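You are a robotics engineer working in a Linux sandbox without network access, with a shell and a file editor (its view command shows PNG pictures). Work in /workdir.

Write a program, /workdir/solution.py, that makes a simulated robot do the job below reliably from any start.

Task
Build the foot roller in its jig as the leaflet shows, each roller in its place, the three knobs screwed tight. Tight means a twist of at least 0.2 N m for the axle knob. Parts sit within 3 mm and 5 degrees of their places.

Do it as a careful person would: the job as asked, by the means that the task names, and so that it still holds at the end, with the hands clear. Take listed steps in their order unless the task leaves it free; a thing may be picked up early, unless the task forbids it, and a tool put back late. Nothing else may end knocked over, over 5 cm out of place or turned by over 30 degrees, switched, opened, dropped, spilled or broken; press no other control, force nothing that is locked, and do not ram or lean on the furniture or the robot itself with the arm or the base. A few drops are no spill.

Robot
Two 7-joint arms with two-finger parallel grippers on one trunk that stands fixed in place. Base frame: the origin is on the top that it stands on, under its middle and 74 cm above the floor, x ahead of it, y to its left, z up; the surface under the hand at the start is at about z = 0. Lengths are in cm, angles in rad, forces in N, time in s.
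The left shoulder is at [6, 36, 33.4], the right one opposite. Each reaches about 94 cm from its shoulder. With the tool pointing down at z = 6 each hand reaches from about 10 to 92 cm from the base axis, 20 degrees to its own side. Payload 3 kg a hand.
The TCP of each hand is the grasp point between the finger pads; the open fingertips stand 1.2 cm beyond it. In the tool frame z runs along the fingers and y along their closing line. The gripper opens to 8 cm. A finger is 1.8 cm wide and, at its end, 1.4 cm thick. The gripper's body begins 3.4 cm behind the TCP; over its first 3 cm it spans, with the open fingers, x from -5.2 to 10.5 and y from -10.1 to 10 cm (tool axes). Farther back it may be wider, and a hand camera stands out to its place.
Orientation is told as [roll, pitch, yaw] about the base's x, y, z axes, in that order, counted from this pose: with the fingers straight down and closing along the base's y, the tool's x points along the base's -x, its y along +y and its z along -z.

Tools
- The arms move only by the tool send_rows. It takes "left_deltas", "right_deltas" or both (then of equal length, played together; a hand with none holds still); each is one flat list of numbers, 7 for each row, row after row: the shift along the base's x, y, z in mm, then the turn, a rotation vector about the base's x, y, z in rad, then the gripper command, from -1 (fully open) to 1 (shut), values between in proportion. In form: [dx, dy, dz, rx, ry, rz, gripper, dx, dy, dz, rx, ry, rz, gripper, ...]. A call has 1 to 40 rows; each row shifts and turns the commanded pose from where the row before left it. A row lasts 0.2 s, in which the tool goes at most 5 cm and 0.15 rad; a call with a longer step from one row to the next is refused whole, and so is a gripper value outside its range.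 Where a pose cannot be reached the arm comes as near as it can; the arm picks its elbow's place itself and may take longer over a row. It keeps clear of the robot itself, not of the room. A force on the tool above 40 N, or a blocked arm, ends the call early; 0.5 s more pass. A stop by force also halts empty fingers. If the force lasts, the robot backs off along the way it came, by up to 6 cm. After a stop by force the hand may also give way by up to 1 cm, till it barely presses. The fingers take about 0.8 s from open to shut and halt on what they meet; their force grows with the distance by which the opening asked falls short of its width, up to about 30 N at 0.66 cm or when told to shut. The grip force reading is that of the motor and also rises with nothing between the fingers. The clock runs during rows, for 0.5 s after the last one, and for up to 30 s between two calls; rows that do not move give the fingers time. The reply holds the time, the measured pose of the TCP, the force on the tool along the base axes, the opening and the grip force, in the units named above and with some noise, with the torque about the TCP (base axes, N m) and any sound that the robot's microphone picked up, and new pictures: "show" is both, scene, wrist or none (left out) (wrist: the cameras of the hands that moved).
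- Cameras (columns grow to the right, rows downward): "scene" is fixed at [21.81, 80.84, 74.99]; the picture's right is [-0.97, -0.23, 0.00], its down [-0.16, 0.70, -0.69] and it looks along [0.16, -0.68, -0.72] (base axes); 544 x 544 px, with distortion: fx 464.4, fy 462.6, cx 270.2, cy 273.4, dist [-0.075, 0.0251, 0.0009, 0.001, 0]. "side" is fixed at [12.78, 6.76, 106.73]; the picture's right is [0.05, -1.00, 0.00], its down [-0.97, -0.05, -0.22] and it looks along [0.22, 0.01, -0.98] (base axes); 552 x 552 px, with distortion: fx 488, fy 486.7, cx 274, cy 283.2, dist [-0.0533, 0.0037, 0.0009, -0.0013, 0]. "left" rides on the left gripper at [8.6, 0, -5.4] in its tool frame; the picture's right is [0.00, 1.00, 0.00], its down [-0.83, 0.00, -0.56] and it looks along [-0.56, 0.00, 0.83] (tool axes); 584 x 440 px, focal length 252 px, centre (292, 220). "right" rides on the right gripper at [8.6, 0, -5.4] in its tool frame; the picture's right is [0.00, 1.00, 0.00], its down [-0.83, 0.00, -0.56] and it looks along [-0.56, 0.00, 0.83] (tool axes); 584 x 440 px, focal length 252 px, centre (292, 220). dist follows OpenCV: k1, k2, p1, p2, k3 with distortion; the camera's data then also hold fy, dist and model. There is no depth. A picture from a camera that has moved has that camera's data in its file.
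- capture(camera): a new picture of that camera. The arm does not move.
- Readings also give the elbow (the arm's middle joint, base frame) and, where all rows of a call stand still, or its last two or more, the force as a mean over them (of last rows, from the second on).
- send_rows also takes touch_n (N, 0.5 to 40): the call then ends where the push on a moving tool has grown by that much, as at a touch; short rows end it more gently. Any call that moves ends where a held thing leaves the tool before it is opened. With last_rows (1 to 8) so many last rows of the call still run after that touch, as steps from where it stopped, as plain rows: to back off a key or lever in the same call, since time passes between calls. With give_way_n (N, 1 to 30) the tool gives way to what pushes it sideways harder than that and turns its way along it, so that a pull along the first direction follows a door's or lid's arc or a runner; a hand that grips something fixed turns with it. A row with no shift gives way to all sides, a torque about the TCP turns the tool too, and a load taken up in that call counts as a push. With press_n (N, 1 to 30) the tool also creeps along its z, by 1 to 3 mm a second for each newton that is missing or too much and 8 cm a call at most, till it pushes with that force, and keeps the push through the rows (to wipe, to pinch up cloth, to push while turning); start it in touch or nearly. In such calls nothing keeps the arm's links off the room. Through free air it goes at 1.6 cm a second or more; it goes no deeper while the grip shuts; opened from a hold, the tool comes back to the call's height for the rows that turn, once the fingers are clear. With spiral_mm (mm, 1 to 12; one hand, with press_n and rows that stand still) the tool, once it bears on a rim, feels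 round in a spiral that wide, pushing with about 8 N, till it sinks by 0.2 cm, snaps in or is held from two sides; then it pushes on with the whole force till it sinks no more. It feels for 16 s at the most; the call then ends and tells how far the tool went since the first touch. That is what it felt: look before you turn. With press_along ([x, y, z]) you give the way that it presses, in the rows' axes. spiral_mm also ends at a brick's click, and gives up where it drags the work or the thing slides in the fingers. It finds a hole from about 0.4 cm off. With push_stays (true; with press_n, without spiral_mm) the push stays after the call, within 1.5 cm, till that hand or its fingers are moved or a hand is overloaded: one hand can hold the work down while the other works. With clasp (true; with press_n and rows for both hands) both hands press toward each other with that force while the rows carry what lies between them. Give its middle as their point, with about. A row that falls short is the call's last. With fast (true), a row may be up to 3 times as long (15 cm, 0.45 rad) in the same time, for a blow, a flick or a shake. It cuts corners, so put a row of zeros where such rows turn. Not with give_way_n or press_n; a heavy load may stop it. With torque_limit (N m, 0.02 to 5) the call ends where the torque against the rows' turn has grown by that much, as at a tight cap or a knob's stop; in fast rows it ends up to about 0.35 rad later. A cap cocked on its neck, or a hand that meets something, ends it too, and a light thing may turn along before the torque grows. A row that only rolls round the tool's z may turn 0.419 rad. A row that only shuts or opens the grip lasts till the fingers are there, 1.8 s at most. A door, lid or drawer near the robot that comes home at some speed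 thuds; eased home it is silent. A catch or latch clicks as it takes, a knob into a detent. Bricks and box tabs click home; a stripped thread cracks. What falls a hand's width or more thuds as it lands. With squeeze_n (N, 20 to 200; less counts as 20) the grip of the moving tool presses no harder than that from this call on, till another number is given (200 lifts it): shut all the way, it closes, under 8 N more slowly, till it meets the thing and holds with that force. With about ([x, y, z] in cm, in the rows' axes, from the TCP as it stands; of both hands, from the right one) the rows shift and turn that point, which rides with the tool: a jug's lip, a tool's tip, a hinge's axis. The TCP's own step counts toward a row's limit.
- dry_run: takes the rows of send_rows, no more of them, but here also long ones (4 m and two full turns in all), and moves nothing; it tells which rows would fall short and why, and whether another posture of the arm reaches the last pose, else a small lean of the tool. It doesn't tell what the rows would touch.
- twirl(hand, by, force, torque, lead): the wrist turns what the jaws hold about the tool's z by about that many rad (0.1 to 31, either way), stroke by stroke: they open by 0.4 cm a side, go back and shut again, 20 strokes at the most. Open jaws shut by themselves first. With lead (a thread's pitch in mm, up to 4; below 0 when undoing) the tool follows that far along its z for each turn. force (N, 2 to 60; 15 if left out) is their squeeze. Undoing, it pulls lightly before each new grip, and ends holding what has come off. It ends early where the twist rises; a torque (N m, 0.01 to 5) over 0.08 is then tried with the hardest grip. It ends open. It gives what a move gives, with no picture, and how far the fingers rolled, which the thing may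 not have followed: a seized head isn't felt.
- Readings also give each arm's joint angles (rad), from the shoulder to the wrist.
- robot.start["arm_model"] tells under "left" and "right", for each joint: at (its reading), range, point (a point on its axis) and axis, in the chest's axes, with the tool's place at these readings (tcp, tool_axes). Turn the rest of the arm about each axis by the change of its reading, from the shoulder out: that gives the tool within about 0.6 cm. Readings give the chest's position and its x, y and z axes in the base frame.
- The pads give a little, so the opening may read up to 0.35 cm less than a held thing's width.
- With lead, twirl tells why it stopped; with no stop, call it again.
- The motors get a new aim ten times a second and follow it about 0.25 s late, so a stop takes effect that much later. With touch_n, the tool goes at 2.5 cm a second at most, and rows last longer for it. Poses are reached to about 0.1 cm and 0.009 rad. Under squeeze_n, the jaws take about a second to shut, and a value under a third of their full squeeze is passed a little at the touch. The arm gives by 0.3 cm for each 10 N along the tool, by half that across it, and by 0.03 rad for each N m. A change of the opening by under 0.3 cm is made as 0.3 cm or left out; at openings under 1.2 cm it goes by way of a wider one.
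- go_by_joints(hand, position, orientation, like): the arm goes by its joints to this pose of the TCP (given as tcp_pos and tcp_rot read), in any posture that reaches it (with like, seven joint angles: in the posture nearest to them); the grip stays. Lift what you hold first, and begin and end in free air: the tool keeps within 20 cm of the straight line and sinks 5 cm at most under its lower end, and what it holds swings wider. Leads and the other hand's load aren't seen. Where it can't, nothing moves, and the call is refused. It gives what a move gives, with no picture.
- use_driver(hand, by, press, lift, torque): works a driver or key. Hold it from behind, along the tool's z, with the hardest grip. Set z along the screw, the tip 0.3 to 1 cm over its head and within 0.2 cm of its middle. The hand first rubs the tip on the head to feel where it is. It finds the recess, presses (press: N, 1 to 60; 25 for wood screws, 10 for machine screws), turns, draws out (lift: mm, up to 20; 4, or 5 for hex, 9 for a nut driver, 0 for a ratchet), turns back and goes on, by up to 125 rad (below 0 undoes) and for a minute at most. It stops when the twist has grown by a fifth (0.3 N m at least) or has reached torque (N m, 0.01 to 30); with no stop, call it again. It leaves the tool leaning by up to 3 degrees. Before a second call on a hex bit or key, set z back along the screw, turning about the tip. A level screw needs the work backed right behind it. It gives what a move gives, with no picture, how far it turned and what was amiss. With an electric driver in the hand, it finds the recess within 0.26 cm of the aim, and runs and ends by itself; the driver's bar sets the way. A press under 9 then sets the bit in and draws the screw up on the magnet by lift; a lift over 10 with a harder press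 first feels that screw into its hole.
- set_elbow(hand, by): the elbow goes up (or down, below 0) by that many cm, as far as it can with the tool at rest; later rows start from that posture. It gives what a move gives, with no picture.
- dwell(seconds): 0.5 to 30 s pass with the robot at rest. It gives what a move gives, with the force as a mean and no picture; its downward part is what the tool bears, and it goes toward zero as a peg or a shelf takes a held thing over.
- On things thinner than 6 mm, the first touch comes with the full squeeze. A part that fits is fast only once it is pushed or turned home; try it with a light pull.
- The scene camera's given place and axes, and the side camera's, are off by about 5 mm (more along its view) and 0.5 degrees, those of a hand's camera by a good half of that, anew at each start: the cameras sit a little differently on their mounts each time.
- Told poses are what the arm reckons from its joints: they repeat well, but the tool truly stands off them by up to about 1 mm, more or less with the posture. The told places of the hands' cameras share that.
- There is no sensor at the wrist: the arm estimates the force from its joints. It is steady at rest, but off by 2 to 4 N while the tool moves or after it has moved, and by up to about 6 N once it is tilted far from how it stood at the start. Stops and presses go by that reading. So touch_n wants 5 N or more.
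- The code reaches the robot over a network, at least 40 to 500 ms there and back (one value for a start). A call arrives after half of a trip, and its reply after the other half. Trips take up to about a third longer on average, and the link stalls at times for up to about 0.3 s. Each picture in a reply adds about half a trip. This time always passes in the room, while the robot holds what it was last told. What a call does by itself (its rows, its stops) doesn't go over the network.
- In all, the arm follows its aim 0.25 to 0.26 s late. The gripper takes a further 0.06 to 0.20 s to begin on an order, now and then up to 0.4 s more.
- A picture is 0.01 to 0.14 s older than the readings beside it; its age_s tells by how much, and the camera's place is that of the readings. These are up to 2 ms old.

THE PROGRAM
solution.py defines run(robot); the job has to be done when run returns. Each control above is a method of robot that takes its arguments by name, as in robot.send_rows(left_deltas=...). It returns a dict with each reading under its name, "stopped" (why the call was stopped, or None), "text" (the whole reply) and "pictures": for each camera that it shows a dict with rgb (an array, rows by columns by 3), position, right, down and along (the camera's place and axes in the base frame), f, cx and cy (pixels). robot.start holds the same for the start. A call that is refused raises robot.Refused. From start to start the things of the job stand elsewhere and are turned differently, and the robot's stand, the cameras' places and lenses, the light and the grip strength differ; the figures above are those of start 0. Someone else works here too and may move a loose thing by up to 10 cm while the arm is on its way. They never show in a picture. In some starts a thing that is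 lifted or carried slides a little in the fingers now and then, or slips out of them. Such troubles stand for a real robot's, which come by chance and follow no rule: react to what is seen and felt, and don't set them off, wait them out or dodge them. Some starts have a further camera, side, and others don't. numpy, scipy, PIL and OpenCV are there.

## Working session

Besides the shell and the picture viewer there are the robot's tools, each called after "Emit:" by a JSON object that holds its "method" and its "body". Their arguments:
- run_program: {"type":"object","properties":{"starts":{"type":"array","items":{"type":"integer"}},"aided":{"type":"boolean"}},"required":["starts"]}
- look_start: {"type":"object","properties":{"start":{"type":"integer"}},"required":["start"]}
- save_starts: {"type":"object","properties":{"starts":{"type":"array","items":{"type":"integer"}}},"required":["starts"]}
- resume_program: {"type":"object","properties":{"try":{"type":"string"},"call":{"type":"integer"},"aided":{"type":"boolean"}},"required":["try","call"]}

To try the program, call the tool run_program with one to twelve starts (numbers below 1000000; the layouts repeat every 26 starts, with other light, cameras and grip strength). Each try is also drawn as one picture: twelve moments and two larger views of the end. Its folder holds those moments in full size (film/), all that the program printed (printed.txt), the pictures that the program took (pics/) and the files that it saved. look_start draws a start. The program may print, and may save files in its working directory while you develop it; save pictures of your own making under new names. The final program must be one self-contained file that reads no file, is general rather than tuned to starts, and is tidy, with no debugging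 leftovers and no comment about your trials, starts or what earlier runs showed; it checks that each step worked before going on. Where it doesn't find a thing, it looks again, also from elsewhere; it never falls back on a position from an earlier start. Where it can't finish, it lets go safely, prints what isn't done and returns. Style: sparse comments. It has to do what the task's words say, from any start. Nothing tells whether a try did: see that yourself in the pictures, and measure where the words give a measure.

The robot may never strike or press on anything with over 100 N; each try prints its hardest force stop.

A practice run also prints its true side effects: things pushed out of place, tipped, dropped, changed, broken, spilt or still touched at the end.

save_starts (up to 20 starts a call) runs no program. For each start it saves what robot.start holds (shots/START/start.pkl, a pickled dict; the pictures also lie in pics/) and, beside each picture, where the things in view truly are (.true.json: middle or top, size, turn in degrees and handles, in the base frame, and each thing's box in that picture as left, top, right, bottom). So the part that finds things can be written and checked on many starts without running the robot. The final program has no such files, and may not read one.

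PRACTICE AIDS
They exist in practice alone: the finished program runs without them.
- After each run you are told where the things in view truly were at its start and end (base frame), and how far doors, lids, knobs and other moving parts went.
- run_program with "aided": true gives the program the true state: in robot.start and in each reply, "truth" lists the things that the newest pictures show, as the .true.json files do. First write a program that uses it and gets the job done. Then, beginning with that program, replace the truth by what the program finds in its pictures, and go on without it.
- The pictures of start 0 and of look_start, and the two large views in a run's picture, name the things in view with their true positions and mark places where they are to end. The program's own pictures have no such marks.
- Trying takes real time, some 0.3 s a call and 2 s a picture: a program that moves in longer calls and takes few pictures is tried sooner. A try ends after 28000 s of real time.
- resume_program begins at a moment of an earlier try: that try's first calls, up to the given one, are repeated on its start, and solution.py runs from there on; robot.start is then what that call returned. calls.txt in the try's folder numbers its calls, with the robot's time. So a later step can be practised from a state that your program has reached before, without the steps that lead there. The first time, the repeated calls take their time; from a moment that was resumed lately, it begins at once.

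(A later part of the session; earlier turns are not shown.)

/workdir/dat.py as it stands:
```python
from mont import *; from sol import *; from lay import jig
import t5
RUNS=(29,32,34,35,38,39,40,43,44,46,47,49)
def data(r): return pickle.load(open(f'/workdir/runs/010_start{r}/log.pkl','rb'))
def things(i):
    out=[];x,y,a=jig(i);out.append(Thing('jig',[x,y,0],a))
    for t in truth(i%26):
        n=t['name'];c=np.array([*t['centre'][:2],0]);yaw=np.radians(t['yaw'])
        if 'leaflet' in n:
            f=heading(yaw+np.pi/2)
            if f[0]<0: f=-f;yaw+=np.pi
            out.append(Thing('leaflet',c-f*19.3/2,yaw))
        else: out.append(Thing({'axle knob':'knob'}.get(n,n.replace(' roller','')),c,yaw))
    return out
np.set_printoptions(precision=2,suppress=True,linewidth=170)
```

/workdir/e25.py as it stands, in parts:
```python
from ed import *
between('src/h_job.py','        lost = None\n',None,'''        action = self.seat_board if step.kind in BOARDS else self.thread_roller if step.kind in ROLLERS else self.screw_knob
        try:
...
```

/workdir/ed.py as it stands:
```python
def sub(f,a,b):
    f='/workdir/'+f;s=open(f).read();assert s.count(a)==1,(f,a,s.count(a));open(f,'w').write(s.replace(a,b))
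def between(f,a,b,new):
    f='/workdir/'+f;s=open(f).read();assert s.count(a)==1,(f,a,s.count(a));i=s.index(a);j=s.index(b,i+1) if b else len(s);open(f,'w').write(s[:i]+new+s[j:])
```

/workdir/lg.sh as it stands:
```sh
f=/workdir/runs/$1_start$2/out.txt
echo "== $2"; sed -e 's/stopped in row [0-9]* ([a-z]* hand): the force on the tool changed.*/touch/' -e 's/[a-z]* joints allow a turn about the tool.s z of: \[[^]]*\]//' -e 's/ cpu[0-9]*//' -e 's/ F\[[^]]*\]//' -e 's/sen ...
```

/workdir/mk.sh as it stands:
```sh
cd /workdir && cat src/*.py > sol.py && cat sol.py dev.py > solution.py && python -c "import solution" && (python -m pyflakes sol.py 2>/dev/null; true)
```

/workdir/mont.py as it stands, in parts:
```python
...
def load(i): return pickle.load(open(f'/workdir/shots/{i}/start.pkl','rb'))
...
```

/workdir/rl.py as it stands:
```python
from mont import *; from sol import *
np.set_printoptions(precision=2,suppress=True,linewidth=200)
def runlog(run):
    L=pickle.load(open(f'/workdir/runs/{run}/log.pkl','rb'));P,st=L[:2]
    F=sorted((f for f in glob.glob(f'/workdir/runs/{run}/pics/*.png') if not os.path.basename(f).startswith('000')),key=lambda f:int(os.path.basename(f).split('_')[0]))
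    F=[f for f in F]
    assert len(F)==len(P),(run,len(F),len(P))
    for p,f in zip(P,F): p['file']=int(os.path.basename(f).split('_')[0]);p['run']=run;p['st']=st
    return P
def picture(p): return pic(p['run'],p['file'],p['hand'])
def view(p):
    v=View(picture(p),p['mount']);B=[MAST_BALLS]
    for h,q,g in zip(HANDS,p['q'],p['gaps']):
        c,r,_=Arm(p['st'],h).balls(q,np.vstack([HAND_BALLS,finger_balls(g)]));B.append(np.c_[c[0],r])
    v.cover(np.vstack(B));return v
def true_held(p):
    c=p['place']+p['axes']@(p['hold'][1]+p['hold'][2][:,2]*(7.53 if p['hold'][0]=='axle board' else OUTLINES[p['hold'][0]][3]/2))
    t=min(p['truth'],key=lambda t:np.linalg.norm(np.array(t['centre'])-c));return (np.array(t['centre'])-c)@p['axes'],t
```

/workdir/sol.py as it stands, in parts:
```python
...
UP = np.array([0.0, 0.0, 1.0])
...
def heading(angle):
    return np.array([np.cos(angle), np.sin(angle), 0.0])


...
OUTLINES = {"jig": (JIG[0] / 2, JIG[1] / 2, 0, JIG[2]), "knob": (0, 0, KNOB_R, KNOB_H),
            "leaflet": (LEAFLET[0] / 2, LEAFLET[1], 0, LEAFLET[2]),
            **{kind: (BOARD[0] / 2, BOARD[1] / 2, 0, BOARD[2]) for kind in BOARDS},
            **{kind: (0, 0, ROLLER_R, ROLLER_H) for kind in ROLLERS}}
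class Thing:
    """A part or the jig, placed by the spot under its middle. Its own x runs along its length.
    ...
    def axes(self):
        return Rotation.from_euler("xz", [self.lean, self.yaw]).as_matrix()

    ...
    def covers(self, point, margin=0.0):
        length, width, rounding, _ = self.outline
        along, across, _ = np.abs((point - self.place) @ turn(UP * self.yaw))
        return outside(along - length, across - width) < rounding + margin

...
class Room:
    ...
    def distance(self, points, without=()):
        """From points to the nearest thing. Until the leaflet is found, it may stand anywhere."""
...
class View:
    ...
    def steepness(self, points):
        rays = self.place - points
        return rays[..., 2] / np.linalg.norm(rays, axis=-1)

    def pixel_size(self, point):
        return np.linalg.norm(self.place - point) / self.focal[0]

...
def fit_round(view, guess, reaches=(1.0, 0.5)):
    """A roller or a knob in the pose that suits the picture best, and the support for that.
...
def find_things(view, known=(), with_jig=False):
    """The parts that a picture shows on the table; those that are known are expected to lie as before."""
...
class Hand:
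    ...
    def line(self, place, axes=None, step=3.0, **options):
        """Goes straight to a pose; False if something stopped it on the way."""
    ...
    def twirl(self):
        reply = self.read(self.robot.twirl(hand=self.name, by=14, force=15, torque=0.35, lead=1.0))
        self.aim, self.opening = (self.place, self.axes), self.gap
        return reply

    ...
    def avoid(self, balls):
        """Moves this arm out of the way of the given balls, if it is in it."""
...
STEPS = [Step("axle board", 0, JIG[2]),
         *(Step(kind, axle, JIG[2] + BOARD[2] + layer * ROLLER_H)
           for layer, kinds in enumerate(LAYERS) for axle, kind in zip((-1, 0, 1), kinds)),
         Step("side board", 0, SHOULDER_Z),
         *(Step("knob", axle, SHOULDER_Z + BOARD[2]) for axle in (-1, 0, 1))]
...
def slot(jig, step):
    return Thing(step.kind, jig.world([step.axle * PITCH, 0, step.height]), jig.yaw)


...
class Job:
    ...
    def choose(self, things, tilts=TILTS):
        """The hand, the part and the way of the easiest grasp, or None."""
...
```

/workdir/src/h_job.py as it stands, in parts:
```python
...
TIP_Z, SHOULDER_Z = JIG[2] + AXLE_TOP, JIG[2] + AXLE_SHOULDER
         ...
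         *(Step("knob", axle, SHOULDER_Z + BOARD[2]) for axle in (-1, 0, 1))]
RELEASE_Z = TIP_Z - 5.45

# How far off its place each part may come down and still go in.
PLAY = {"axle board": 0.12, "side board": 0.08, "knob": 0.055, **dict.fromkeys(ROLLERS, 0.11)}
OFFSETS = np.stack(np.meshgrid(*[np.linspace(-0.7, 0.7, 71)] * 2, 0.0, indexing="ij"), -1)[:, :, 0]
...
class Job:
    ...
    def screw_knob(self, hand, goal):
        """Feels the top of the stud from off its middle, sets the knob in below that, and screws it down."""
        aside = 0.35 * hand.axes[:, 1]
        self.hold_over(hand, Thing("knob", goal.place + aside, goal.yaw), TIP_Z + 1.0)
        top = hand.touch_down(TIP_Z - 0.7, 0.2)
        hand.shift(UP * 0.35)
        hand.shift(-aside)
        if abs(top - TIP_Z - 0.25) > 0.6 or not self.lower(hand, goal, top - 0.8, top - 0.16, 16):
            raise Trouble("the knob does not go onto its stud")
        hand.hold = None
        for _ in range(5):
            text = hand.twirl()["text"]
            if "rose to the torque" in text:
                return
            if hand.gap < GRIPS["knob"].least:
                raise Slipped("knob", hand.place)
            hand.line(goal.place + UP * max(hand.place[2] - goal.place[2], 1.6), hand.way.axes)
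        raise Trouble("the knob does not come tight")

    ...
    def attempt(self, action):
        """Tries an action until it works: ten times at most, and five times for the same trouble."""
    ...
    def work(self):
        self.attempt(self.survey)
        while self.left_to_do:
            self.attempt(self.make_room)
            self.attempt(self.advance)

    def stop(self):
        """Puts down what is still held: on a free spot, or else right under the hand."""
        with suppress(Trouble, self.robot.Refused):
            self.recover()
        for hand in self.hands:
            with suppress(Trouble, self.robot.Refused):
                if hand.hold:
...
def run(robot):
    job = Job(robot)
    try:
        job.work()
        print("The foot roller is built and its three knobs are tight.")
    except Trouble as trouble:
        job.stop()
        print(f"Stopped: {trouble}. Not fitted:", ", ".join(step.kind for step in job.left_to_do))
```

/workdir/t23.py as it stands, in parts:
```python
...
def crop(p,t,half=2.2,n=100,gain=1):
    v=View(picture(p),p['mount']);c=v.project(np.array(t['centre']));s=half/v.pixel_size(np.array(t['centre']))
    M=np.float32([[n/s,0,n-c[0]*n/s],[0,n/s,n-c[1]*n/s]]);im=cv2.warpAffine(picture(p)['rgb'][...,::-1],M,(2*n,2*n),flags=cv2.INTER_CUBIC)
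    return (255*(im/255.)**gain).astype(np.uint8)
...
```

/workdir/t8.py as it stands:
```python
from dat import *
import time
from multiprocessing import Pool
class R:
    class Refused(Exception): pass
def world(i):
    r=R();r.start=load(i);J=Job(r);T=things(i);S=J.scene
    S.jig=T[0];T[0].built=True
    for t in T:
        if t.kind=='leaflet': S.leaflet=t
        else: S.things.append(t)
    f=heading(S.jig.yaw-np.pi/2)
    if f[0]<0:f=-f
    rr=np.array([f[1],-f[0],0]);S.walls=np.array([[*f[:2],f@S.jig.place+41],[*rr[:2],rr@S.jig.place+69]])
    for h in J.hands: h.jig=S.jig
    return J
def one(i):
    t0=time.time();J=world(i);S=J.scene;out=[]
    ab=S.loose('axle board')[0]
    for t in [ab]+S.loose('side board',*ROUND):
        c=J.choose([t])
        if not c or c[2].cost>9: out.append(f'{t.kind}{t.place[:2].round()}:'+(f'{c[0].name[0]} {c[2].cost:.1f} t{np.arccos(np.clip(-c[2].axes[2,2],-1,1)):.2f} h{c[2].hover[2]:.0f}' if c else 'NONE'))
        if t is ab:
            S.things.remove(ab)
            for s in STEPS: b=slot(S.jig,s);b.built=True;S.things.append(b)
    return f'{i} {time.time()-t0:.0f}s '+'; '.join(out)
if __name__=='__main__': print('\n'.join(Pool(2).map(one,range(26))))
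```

View /workdir/runs/022_start5/film.png

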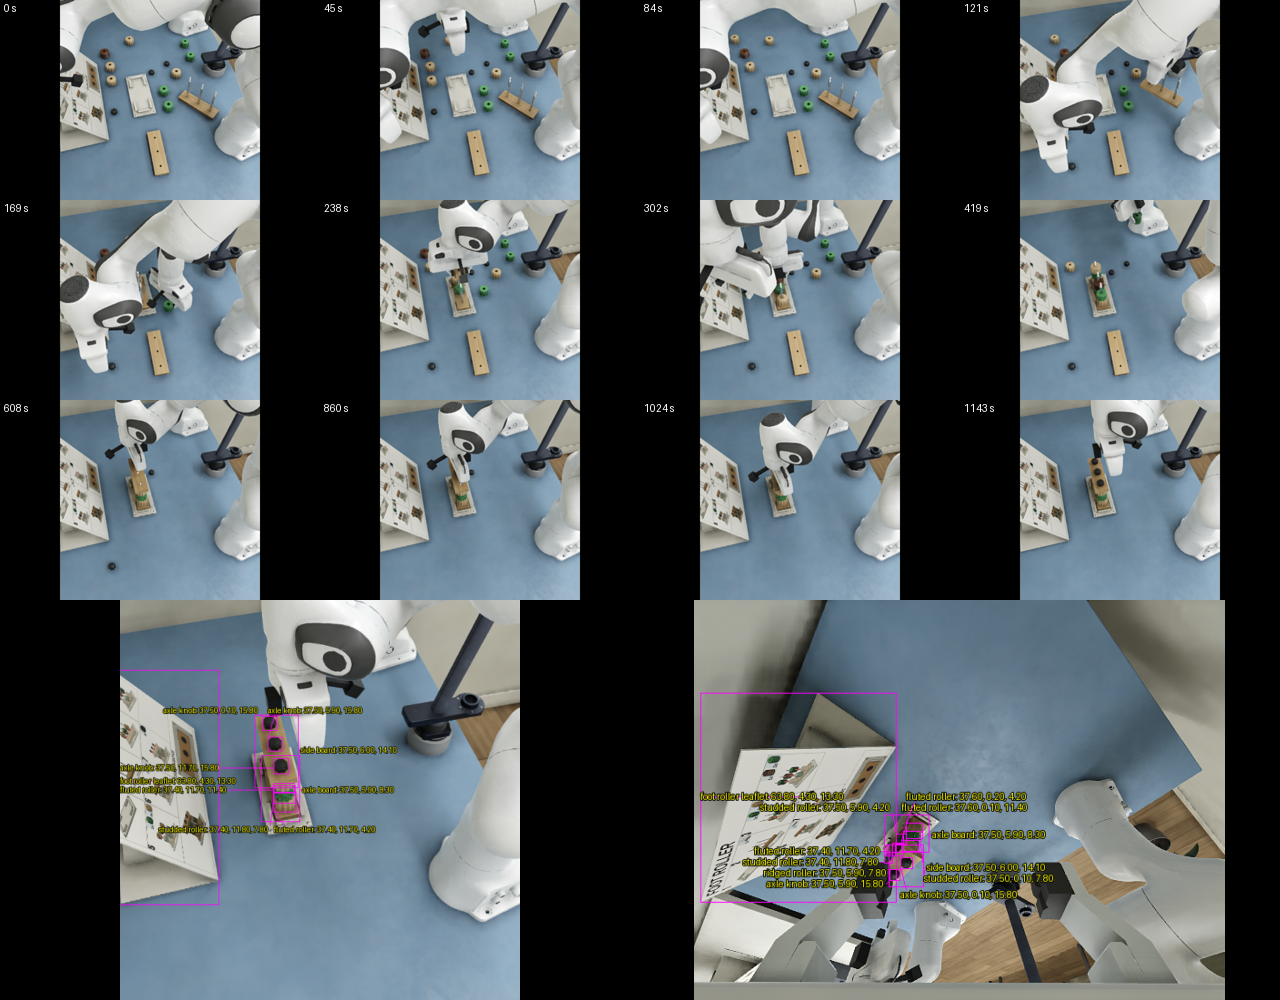

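```bash
cd /workdir && sh lg.sh 022 5 150 | grep -v "touch$\|inhand" | sed -n '/^#1[5-9][0-9]/,/^#29/p' | head -50; for s in 1 14 5; do grep -B1 -A1 "take -> False" runs/022_start$s/out.txt | cut -c1-150; done; grep -B4 -A8 slipped runs/022_start20/out.txt | cut -c1-170 | head -24
```

```text
#152 t217 pic31 fit fluted,1,2.4
#152 t217 pic31 take left fluted@[ 43.84 -15.41] cost0.1 tilt0.00 yaw0.3
#177 t252 pic34 fit studded,-1,6.0
#177 t252 pic34 take left studded@[26.97  7.66] cost0.0 tilt0.00 yaw0.0
#196 t277 pic37 fit ridged,0,6.0
#196 t277 pic37 take right ridged@[ 49.91 -22.03] cost0.3 tilt0.00 yaw0.8
#217 t308 pic40 fit studded,1,6.0
#217 t308 pic40 take left studded@[  8.39 -19.37] cost4.1 tilt0.00 yaw-1.8
  #219 POSTURE [ 0.25 -0.   -0.25  1.69  0.    1.46 -2.27] [ 0.8  -0.01 -0.8   1.69 -0.01  1.45 -2.26]
  #219 travel failed: the left arm finds no clear way [ 0.02 -0.38 -0.01  2.08 -0.    1.44 -2.26] [ 1.53  0.08  0.    2.12  0.    0.94 -0.31]
Trying again: the left arm finds no clear way.
#219 t312 pic40 recover the left arm finds no clear way
#219 t312 pic40 fit studded,1,6.0
#219 t312 pic40 take right studded@[  8.39 -19.37] cost8.0 tilt0.60 yaw-2.4
  #231 {} [ 12.97 -15.33   9.67] gap 0.56 stopped in row 4 (right hand): the held thing left the tool; the commanded pose is now the
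Trying again: the studded part slipped out of the fingers.
#232 t332 pic42 recover the studded part slipped out of the fingers
#236 t337 pic43 fit studded,1,6.0
#236 t337 pic43 take left studded@[ 10.77 -19.12] cost5.6 tilt0.00 yaw-2.4
#258 t369 pic46 fit fluted,-1,9.6
#258 t369 pic46 take right fluted@[18.84 -0.73] cost1.1 tilt0.00 yaw-3.1
#279 t397 pic49 fit studded,0,9.6
#279 t397 pic49 take left studded@[ 9.15 -9.62] cost8.3 tilt0.45 yaw2.4
  #281 POSTURE [ 0.37 -0.01 -0.37  1.7  -0.    1.45 -2.26] [ 0.8  -0.01 -0.8   1.69 -0.01  1.45 -2.26]
#292 t419 pic51 set_aside left
#97 t144 cpu18 pic23 take right fluted@[ 48.   -47.31] cost0.1 tilt0.00 yaw1.6
  take -> False
#101 t148 cpu19 pic24 take right fluted@[ 48.62 -47.14] cost0.0 tilt0.00 yaw1.6
--
#261 t369 cpu30 pic47 take left side board@[49.03 25.21] cost0.2 tilt0.00 yaw-1.3
  take -> False
#266 t376 cpu31 pic48 take left side board@[49.86 24.96] cost0.0 tilt0.00 yaw-1.3
#58 t91 cpu14 pic17 take right fluted@[ 38.76 -35.32] cost0.1 tilt0.00 yaw2.9
  take -> False
#66 t99 cpu16 pic20 take left fluted@[ 20.43 -18.39] cost0.2 tilt0.00 yaw-2.1
--
#213 t312 cpu27 pic41 take left studded@[ 19.27 -27.34] cost7.5 tilt0.60 yaw-2.6
  take -> False
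#224 t325 cpu31 pic45 take right studded@[ 19.09 -27.35] cost9.0 tilt0.90 yaw0.5
#68 t106 cpu15 pic17 take right axle board@[13.63 17.43] cost3.4 tilt0.00 yaw2.2
  take -> False
#73 t111 cpu15 pic18 take right axle board@[14.24 17.57] cost3.1 tilt0.00 yaw2.2
  #103 send_rows {'touch_n': 9} [37.56 15.96  0.78] F[1.5, 1.7, -0.5] gap 0.93 stopped in row 3 (right hand): the force on the tool changed by as much as was asked; the 
#107 t172 cpu22 pic23 fit fluted,-1,2.4
#107 t172 cpu22 pic23 take right fluted@[25.3 10.1] cost0.1 tilt0.00 yaw2.6
  #118 send_rows {} [25.24 10.06 10.59] F[1.5, 0.5, 0.8] gap 0.0 stopped in row 4 (right hand): the held thing left the tool; the commanded pose is now the
Trying again: the fluted part slipped out of the fingers.
#119 t186 cpu23 pic25 recover the fluted part slipped out of the fingers
#127 t201 cpu25 pic26 fit fluted,-1,2.4
#127 t201 cpu26 pic26 take left fluted@[32.37 -3.4 ] cost0.1 tilt0.00 yaw0.3
#146 t228 cpu26 pic29 fit studded,0,2.4
#146 t228 cpu27 pic29 take left studded@[ 21.92 -15.66] cost0.1 tilt0.00 yaw-1.0
#166 t254 cpu28 pic32 fit fluted,1,2.4
#166 t254 cpu29 pic32 take left fluted@[24.99 10.15] cost0.0 tilt0.00 yaw-0.5
#185 t279 cpu29 pic35 fit studded,-1,6.0
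#185 t279 cpu30 pic35 take right studded@[ 40.53 -15.45] cost0.1 tilt0.00 yaw2.4
```

```bash
cd /workdir && cat t23.py; cat > t40.py <<'E'
from t23 import *
import sys
run=sys.argv[1];kind=sys.argv[2];at=np.array([float(sys.argv[3]),float(sys.argv[4])]);a,b=int(sys.argv[5]),int(sys.argv[6])
ims=[]
for p in runlog(run)[a:b]:
    v=view(p);t=min((t for t in p['truth'] if kind in t['name']),key=lambda t:np.linalg.norm(np.array(t['centre'][:2])-at));c=np.array(t['centre'])
    f,s=fit_round(v,Thing(kind,c*[1,1,0]),(0.8,0.4));F=[x for x in find_things(v) if np.linalg.norm(x.place[:2]-c[:2])<2]
    print(p['n'],t['centre'],t['tilt'],'st %.2f px %.3f'%(v.steepness(c),v.pixel_size(c)),f.place,f.lean,round(s,2),[(x.kind,x.place,x.lean) for x in F])
    ims.append(crop(p,t,gain=0.7,n=200))
ims+=[ims[0]*0]*(-len(ims)%6)
cv2.imwrite('v/a.png',np.vstack([np.hstack(ims[k:k+6]) for k in range(0,len(ims),6)]))
E
python3 t40.py 022_start14 fluted 38.7 -35.3 17 20; python3 t40.py 022_start14 studded 19.2 -27.3 41 47
```

```text
from rl import *
def crops(runs,name):
    out=[]
    for run in runs:
        for p in runlog(run):
            if 'known' in p and name in p['known'][0]:
                k=p['known'];T=[t for t in p['truth'] if name in t['name'] and np.linalg.norm(np.array(t['centre'][:2])-k[1][:2])<3]
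                if T: out.append((p,T[0]))
    return out
def crop(p,t,half=2.2,n=100,gain=1):
    v=View(picture(p),p['mount']);c=v.project(np.array(t['centre']));s=half/v.pixel_size(np.array(t['centre']))
    M=np.float32([[n/s,0,n-c[0]*n/s],[0,n/s,n-c[1]*n/s]]);im=cv2.warpAffine(picture(p)['rgb'][...,::-1],M,(2*n,2*n),flags=cv2.INTER_CUBIC)
    return (255*(im/255.)**gain).astype(np.uint8)
if __name__=='__main__':
    C=crops(('017_start6','017_start12','017_start0'),'knob')
    print(len(C),[sum(abs(t['tilt']-a)<20 for p,t in C) for a in (0,90,180)])
    rows=[]
    for a in (90,180):
        S=[(p,t) for p,t in C if t['tilt']==a and p['known'][4]];S=S[::max(1,len(S)//6)][:6];rows.append(np.hstack([crop(p,t,gain=0.6) for p,t in S]))
    U=[]
    for run in ('016_start6','016_start12'):
        for p in runlog(run):
            if p['tag']=='take' and p['place'][2]<8:
                t=min(p['truth'],key=lambda t:np.linalg.norm(np.array(t['centre'])-p['place']))
                if 'knob' in t['name']: U.append(crop(p,t,gain=0.6))
    rows.append(np.hstack(U[:6]))
    cv2.imwrite('v/a.png',np.vstack(rows))
62 [38.8, -35.4, 1.8] 0 st 0.95 px 0.104 [ 38.73 -35.45   0.  ] 0.0 0.84 [('fluted', array([ 38.74, -35.45,   0.  ]), 0.0)]
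64 [32.9, -35.7, 1.8] 0 st 0.63 px 0.073 [ 34.81 -35.49   0.  ] 0.0 0.38 []
66 [30.0, -35.8, 1.8] 0 st 0.83 px 0.120 [ 29.87 -35.74   0.  ] 0.0 0.79 [('fluted', array([ 29.87, -35.74,   0.  ]), 0.0)]
217 [19.3, -27.3, 1.8] 0 st 0.63 px 0.113 [ 19.3  -27.35   0.  ] 0.0 0.59 []
219 [19.3, -27.3, 1.8] 0 st 0.32 px 0.055 [ 20.34 -27.35   0.  ] 1.5707963267948966 0.25 []
221 [19.3, -27.3, 1.8] 0 st 0.63 px 0.114 [ 19.3  -27.32   0.  ] 0.0 0.61 []
224 [19.3, -27.3, 1.8] 0 st 0.82 px 0.251 [ 19.13 -27.36   0.  ] 0.0 0.75 [('studded', array([ 19.09, -27.35,   0.  ]), 0.0)]
228 [19.3, -27.3, 1.8] 0 st 0.80 px 0.146 [ 19.1  -27.27   0.  ] 0.0 0.85 []
230 [19.3, -27.3, 1.8] 0 st 0.97 px 0.058 [ 19.36 -27.32   0.  ] 0.0 0.86 [('studded', array([ 19.33, -27.32,   0.  ]), 0.0)]
```

View /workdir/v/a.png

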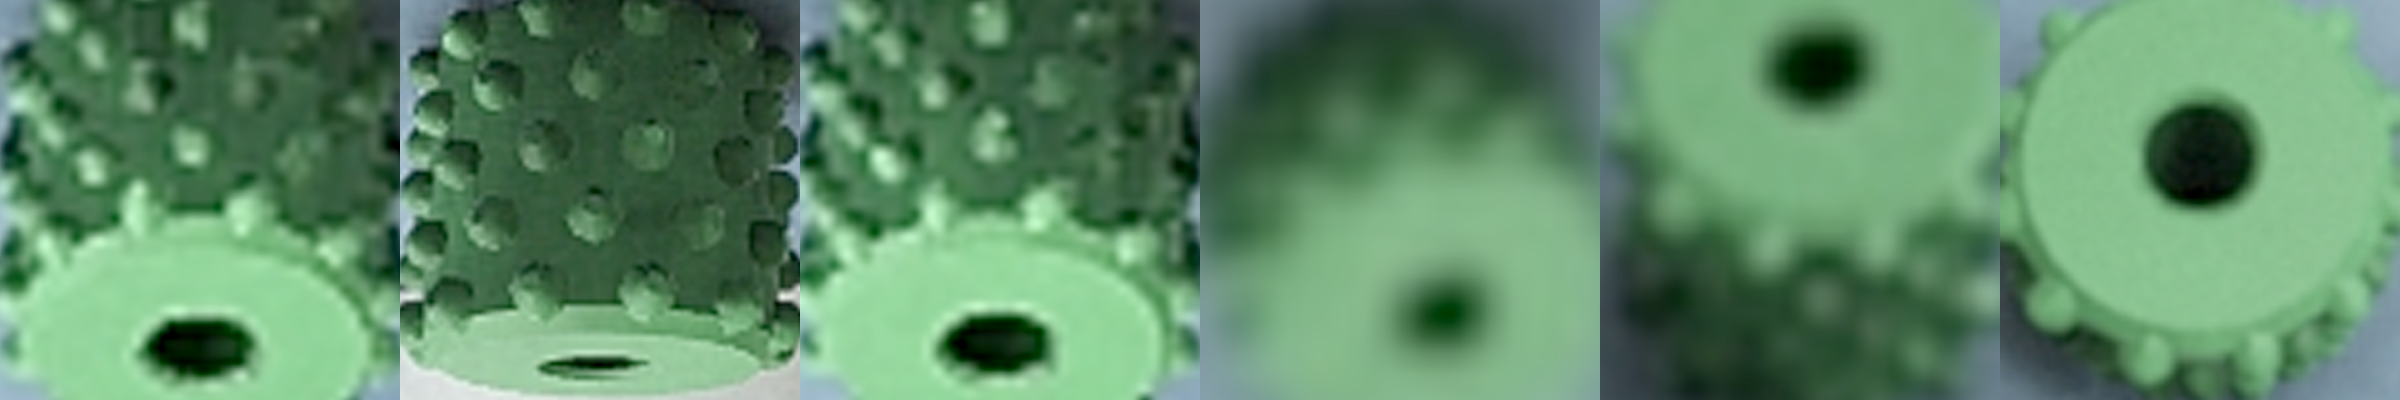

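```bash
cd /workdir && cat t21.py; python3 t21.py $(ls runs | grep "^01[2-9]\|^02") 2>&1 | cut -c1-190 | tail -50
```

```text
import pickle,sys,numpy as np
np.set_printoptions(precision=2,suppress=True,linewidth=200)
for run in sys.argv[1:]:
    try: C=pickle.load(open(f'runs/{run}/calls.pkl','rb'))
    except Exception as e: print(run,e);continue
    for i,(n,name,tag,k,r,aims) in enumerate(C):
        if r.get('stopped') and 'left the tool' in r['stopped']:
            h=k.get('hand') or ('left' if 'left_deltas' in k else 'right')
            print('==',run)
            for (n,name,tag,k,r,aims) in C[max(0,i-3):i+2]:
                if h+'_tcp_pos' in r: print('  ',n,name,tag,r['t'],r[h+'_tcp_pos'],r[h+'_finger_gap'],r[h+'_finger_force'],r[h+'_ft_force'],r.get('stopped'),r.get('sound'))
print([k for k in r])
   113 go_by_joints recover 174.6 [42.37, 11.17, 25.03] 0.0 20.0 [0.8, -0.7, 2.5] None None
== 016_start21
   242 send_rows take 356.4 [54.03, 30.15, 2.77] 5.94 0.1 [0.3, -0.1, 2.7] None None
   243 send_rows take 358.2 [54.03, 30.15, 2.78] 4.39 26.3 [0.6, 0.2, 2.9] None None
   244 send_rows take 359.1 [53.97, 30.1, 3.71] 4.39 25.9 [-0.4, -0.6, 2.0] None None
   245 send_rows take 360.6 [53.94, 30.11, 15.42] 0.0 18.2 [-0.2, 1.2, 1.3] stopped in row 5 (left hand): the held thing left the tool; the commanded pose is now the measured one None
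   246 send_rows recover 362.1 [53.96, 30.1, 15.42] 4.0 0.1 [-0.4, 1.1, 1.7] None None
== 016_start21
   258 send_rows take 376.2 [51.54, 29.83, 2.72] 4.32 26.1 [0.7, 2.1, 2.7] None None
   259 send_rows take 377.1 [51.5, 29.82, 3.69] 4.32 25.5 [1.5, -0.2, -0.2] None None
   260 send_rows take 379.0 [51.51, 29.8, 20.72] 4.32 26.3 [-1.1, -1.8, 0.7] None None
   261 go_by_joints fit 380.6 [48.17, 19.84, 21.22] 0.0 16.7 [1.8, -1.1, 0.9] stopped (left hand): the held thing left the tool; the commanded pose is now the measured one None
   262 send_rows recover 381.8 [48.22, 19.94, 21.22] 4.0 0.0 [-0.8, -0.4, 1.2] None None
== 016_start3
   73 send_rows take 129.8 [16.13, 6.31, 12.44] 0.97 22.5 [-0.9, 0.1, 0.1] None None
   74 send_rows take 130.8 [16.19, 6.3, 13.38] 0.97 22.1 [-0.2, 0.4, -5.8] None None
   75 send_rows take 132.2 [16.18, 6.22, 21.44] 0.97 22.0 [-0.1, 0.2, -3.6] None None
   76 go_by_joints fit 134.8 [25.16, 3.4, 23.24] 0.0 17.0 [0.1, -0.2, -1.4] stopped (right hand): the held thing left the tool; the commanded pose is now the measured one None
   77 send_rows recover 136.4 [25.03, 3.45, 23.21] 4.0 0.1 [0.5, -0.4, -3.0] None None
== 016_start9
   175 send_rows take 244.5 [44.09, -65.85, 2.69] 5.88 0.0 [-0.3, -0.4, 2.3] None None
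   176 send_rows take 246.2 [44.08, -65.85, 2.7] 4.32 31.5 [0.0, -0.4, 2.3] None None
   177 send_rows take 246.9 [44.08, -65.83, 3.67] 4.32 32.2 [0.6, 1.3, -0.3] None None
   178 send_rows take 248.5 [44.02, -65.82, 16.8] 0.0 24.4 [1.8, -1.1, 0.7] stopped in row 5 (right hand): the held thing left the tool; the commanded pose is now the measured one None
   179 send_rows recover 249.6 [44.04, -65.83, 16.8] 4.01 0.0 [1.9, -1.2, 0.9] None None
== 021_start21
   191 send_rows take 348.9 [49.88, -54.34, 1.65] 2.52 26.0 [-1.9, -0.6, 0.8] None None
   192 send_rows take 349.7 [49.85, -54.31, 2.64] 2.52 26.2 [-1.5, -0.2, 0.1] None None
   193 send_rows take 351.4 [51.87, -57.93, 16.07] 2.52 26.2 [-0.6, 0.3, 1.1] None None
   194 go_by_joints set_aside 354.5 [45.47, -44.41, 17.39] 0.0 20.9 [-0.4, -0.1, -0.1] stopped (right hand): the held thing left the tool; the commanded pose is now the measured one None
   195 send_rows set_aside 356.1 [45.49, -44.42, 17.38] 0.0 20.4 [-0.4, 0.1, -0.3] None None
== 022_start20
   115 send_rows take 181.3 [25.4, 10.05, 2.7] 5.94 0.1 [1.8, 0.9, 0.7] None None
   116 send_rows take 182.8 [25.4, 10.05, 2.7] 4.38 42.7 [1.7, 0.9, 0.6] None None
   117 send_rows take 183.6 [25.32, 10.04, 3.69] 4.38 43.4 [1.3, 0.0, -0.1] None None
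   118 send_rows take 184.8 [25.32, 10.01, 13.29] 0.0 23.8 [1.5, 0.5, 0.8] stopped in row 4 (right hand): the held thing left the tool; the commanded pose is now the measured one None
   119 send_rows take 186.4 [25.33, 10.03, 13.26] 0.0 29.7 [1.5, 0.4, 0.9] None None
== 022_start5
   144 send_rows take 204.9 [36.35, -28.2, 2.71] 4.31 29.0 [-0.1, 0.4, 1.5] None None
   145 send_rows take 205.7 [36.35, -28.21, 3.67] 4.31 29.3 [-0.3, 0.7, -0.9] None None
   146 send_rows take 207.4 [36.36, -28.19, 20.66] 4.31 28.9 [1.4, 0.5, -1.4] None None
   147 go_by_joints fit 209.4 [41.53, -13.82, 23.89] 0.08 0.0 [0.6, 1.3, 1.3] stopped (left hand): the held thing left the tool; the commanded pose is now the measured one None
   148 send_rows fit 211.0 [41.26, -14.04, 23.81] 0.0 22.6 [0.5, -0.3, -1.2] None None
== 022_start5
   228 send_rows take 326.1 [8.99, -19.41, 2.69] 5.89 0.0 [-0.9, -0.5, 3.0] None None
   229 send_rows take 328.5 [8.9, -19.38, 2.66] 4.37 29.5 [-1.5, -1.4, 2.7] None None
   230 send_rows take 329.3 [8.91, -19.39, 3.63] 4.37 28.9 [0.5, 0.0, -3.2] None None
   231 send_rows take 330.6 [13.14, -15.17, 12.33] 0.56 0.0 [-0.8, -1.3, -1.7] stopped in row 4 (right hand): the held thing left the tool; the commanded pose is now the measured one None
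   232 send_rows take 332.1 [13.14, -15.18, 12.31] 0.0 23.2 [-0.2, -0.6, -1.0] None None
['stopped', 'text', 'taken']
```

```bash
cd /workdir && cat t27.py; python3 - <<'E'
import pickle
C=pickle.load(open('/workdir/runs/022_start1/calls.pkl','rb'))
r=[c[4] for c in C if c[1]=='twirl'][-1];print({k:v for k,v in r.items() if not k.startswith(('left','right','chest','text'))})
E
```

```text
from t8 import *
def two(i):
    J=world(i);S=J.scene;out=[]
    ab=S.loose('axle board')[0]
    if not J.choose([ab]): out.append('AXLE BOARD NONE')
    things=S.things;full=[S.jig,*S.loose('side board',*ROUND),*(slot(S.jig,s) for s in STEPS)]
    for t in S.loose('side board',*ROUND):
        if not S.jig.covers(t.place,14): continue
        S.things=full
        if J.choose([t]): continue
        S.things=things;c=J.choose([t]);out.append(f'{t.kind}{t.place[:2].round()} before: '+(f'{c[0].name[0]} {c[2].cost:.1f} t{np.arccos(np.clip(-c[2].axes[2,2],-1,1)):.2f}' if c else 'NONE'))
    return f'{i} '+'; '.join(out)
print('\n'.join(Pool(2).map(two,(3,5,6,18,19,20,21,23,24))))
{'stopped': 'the twist at the wrist rose to the torque asked for', 't': 979.1, 'fingers rolled': 10.105, 'strokes': 6}
```

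```bash
cd /workdir && sed -n 1,30p t8.py; cat > t41.py <<'E'
from t8 import *
import sys
def one(a):
    i,seed=a;J=world(i);S=J.scene;rng=np.random.default_rng(seed);out=[]
    for k in range(25):
        kind=rng.choice(['fluted','fluted','knob']);lean=rng.choice([0,np.pi/2]) if kind!='knob' else rng.choice([0,np.pi/2,np.pi])
        n=rng.integers(1,11) if kind!='knob' else 12
        S.things=[S.jig,*(slot(S.jig,s) for s in STEPS[:n])]
        for t in S.things: t.built=True
        while True:
            p=np.array([rng.uniform(0,66),rng.uniform(-45,45),0]);t=Thing(kind,p,rng.uniform(0,6.28),lean)
            r=OUTLINES[kind][2]
            if S.distance(p[None]+UP*0.3)[0]>r-1.0 and not S.jig.covers(p,r) and min(np.linalg.norm(p[:2]-h.arm.shoulder[:2]) for h in J.hands)>11+r and (S.jig.covers(p,10) or rng.random()<0.25): break
        S.things.append(t);c=J.choose([t])
        out.append((i,kind,lean,p,S.jig.place,c and c[2].cost,c and np.arccos(np.clip(-c[2].axes[2,2],-1,1)),t.yaw,(p-S.leaflet.place)@S.leaflet.axes))
    return out
if __name__=='__main__':
    R=sum(Pool(2).map(one,[(i,i) for i in range(26)]),[]);pickle.dump(R,open('v/mc.pkl','wb'))
    im=np.full((760,1800,3),255,np.uint8)
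    for i,kind,lean,p,j,c,tilt,yaw,l in R:
        col=(0,0,255) if c is None else (0,160,0) if tilt<0.05 else (255,120,0)
        for o,q in ((0,(p-j+[37.5,0,0])),(900,p)):
            xy=(int(o+450-q[1]*9),int(700-q[0]*10))
            if lean==np.pi/2: d=heading(yaw+np.pi/2)*7;cv2.line(im,(int(xy[0]-d[1]),int(xy[1]-d[0])),(int(xy[0]+d[1]),int(xy[1]+d[0])),col,5 if kind!='knob' else 2)
            else: cv2.circle(im,xy,6 if kind!='knob' else 3,col,-1 if not lean else 1)
    cv2.rectangle(im,(450-100,700-423),(450+100,700-327),(0,0,0),1)
    cv2.imwrite('v/a.png',im);print(len(R),sum(r[5] is None for r in R))
E
time python3 t41.py
```

```text
from dat import *
import time
from multiprocessing import Pool
class R:
    class Refused(Exception): pass
def world(i):
    r=R();r.start=load(i);J=Job(r);T=things(i);S=J.scene
    S.jig=T[0];T[0].built=True
    for t in T:
        if t.kind=='leaflet': S.leaflet=t
        else: S.things.append(t)
    f=heading(S.jig.yaw-np.pi/2)
    if f[0]<0:f=-f
    rr=np.array([f[1],-f[0],0]);S.walls=np.array([[*f[:2],f@S.jig.place+41],[*rr[:2],rr@S.jig.place+69]])
    for h in J.hands: h.jig=S.jig
    return J
def one(i):
    t0=time.time();J=world(i);S=J.scene;out=[]
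    ab=S.loose('axle board')[0]
    for t in [ab]+S.loose('side board',*ROUND):
        c=J.choose([t])
        if not c or c[2].cost>9: out.append(f'{t.kind}{t.place[:2].round()}:'+(f'{c[0].name[0]} {c[2].cost:.1f} t{np.arccos(np.clip(-c[2].axes[2,2],-1,1)):.2f} h{c[2].hover[2]:.0f}' if c else 'NONE'))
        if t is ab:
            S.things.remove(ab)
            for s in STEPS: b=slot(S.jig,s);b.built=True;S.things.append(b)
    return f'{i} {time.time()-t0:.0f}s '+'; '.join(out)
if __name__=='__main__': print('\n'.join(Pool(2).map(one,range(26))))
650 22
real	5m46.268s
user	10m45.935s
sys	0m0.177s
```

View /workdir/v/a.png

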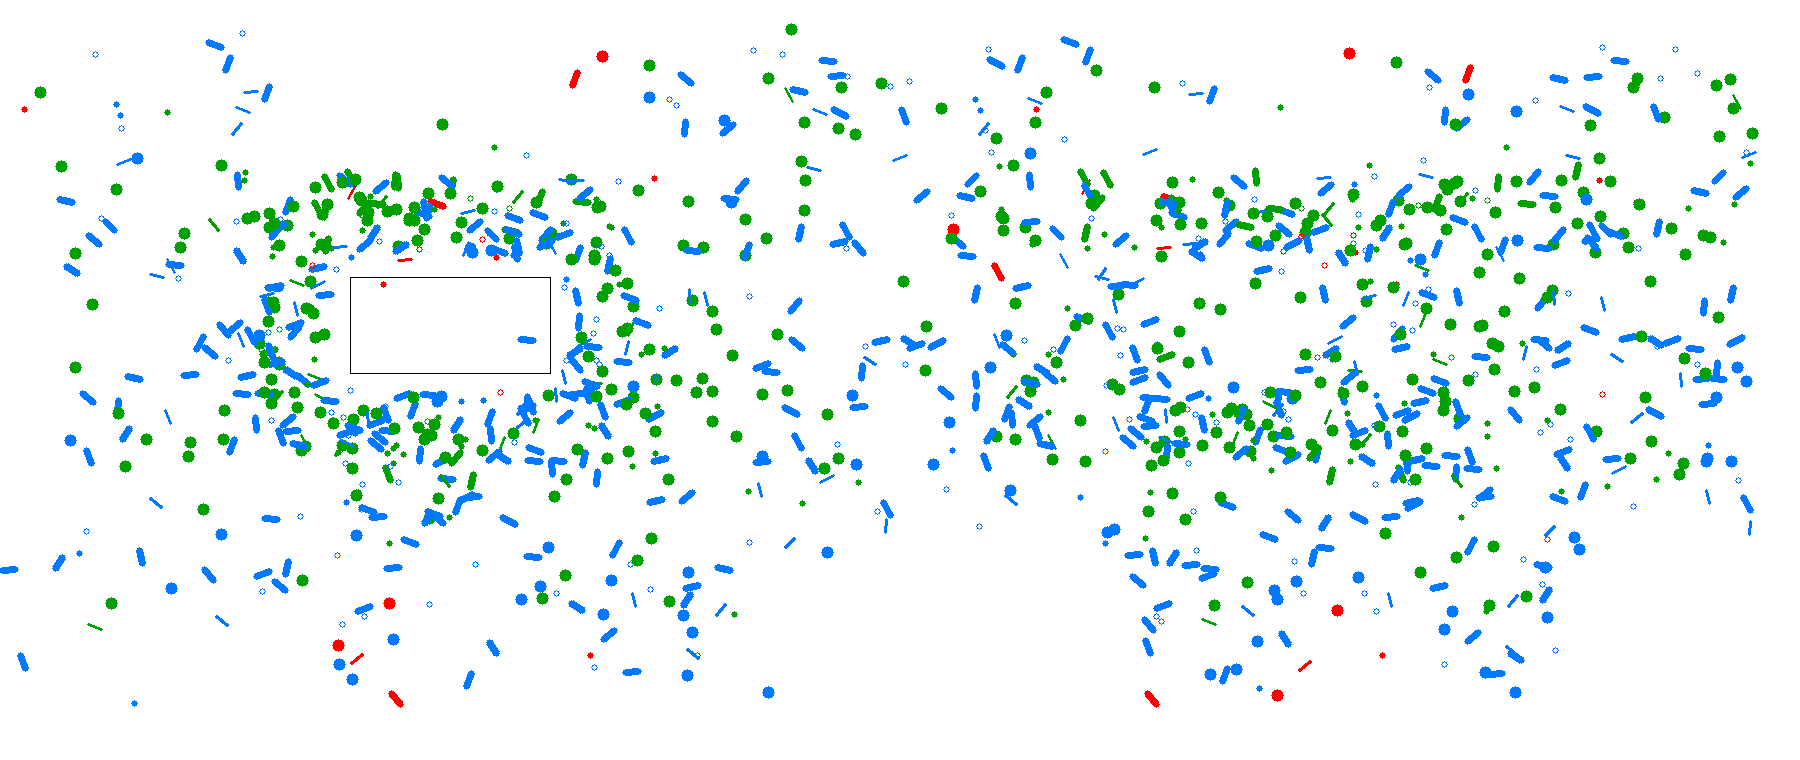

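```bash
cd /workdir && python3 - <<'E'
from ed import *
sub('src/h_job.py','''        hand.hold = None
        for _ in range(5):
            text = hand.twirl()["text"]
            if "rose to the torque" in text:
                return
''','''        hand.hold, rolled = None, 0.0
        for _ in range(6):
            reply = hand.twirl()
            rolled += reply["fingers rolled"]
            if "rose to the torque" in reply["text"] and rolled > LEAST_SCREWING:
                return
''')
sub('src/h_job.py','''RELEASE_Z = TIP_Z - 5.45
''','''RELEASE_Z = TIP_Z - 5.45
# A knob that is stiff before it has turned this far is not yet down on the board.
LEAST_SCREWING = 8 * np.pi
''')
sub('src/h_job.py','''            self.attempt(self.advance)

''','''            self.attempt(self.advance)

    def withdraw(self):
        for hand in self.hands:
            with suppress(Trouble, self.robot.Refused):
                hand.avoid(np.array([[*self.scene.jig.place + UP * TIP_Z / 2, 17.0]]))

''')
sub('src/h_job.py','''        job.work()
''','''        job.work()
        job.withdraw()
''')
E
sh mk.sh; awk 'length>120{print FILENAME":"FNR": "length}' src/*.py
```

```text
src/e_view.py:10: 121
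src/f_find.py:178: 126
src/f_find.py:214: 121
src/g_hand.py:57: 122
src/h_job.py:65: 124
src/h_job.py:221: 127
src/h_job.py:248: 125
src/h_job.py:306: 121
src/h_job.py:408: 124
```

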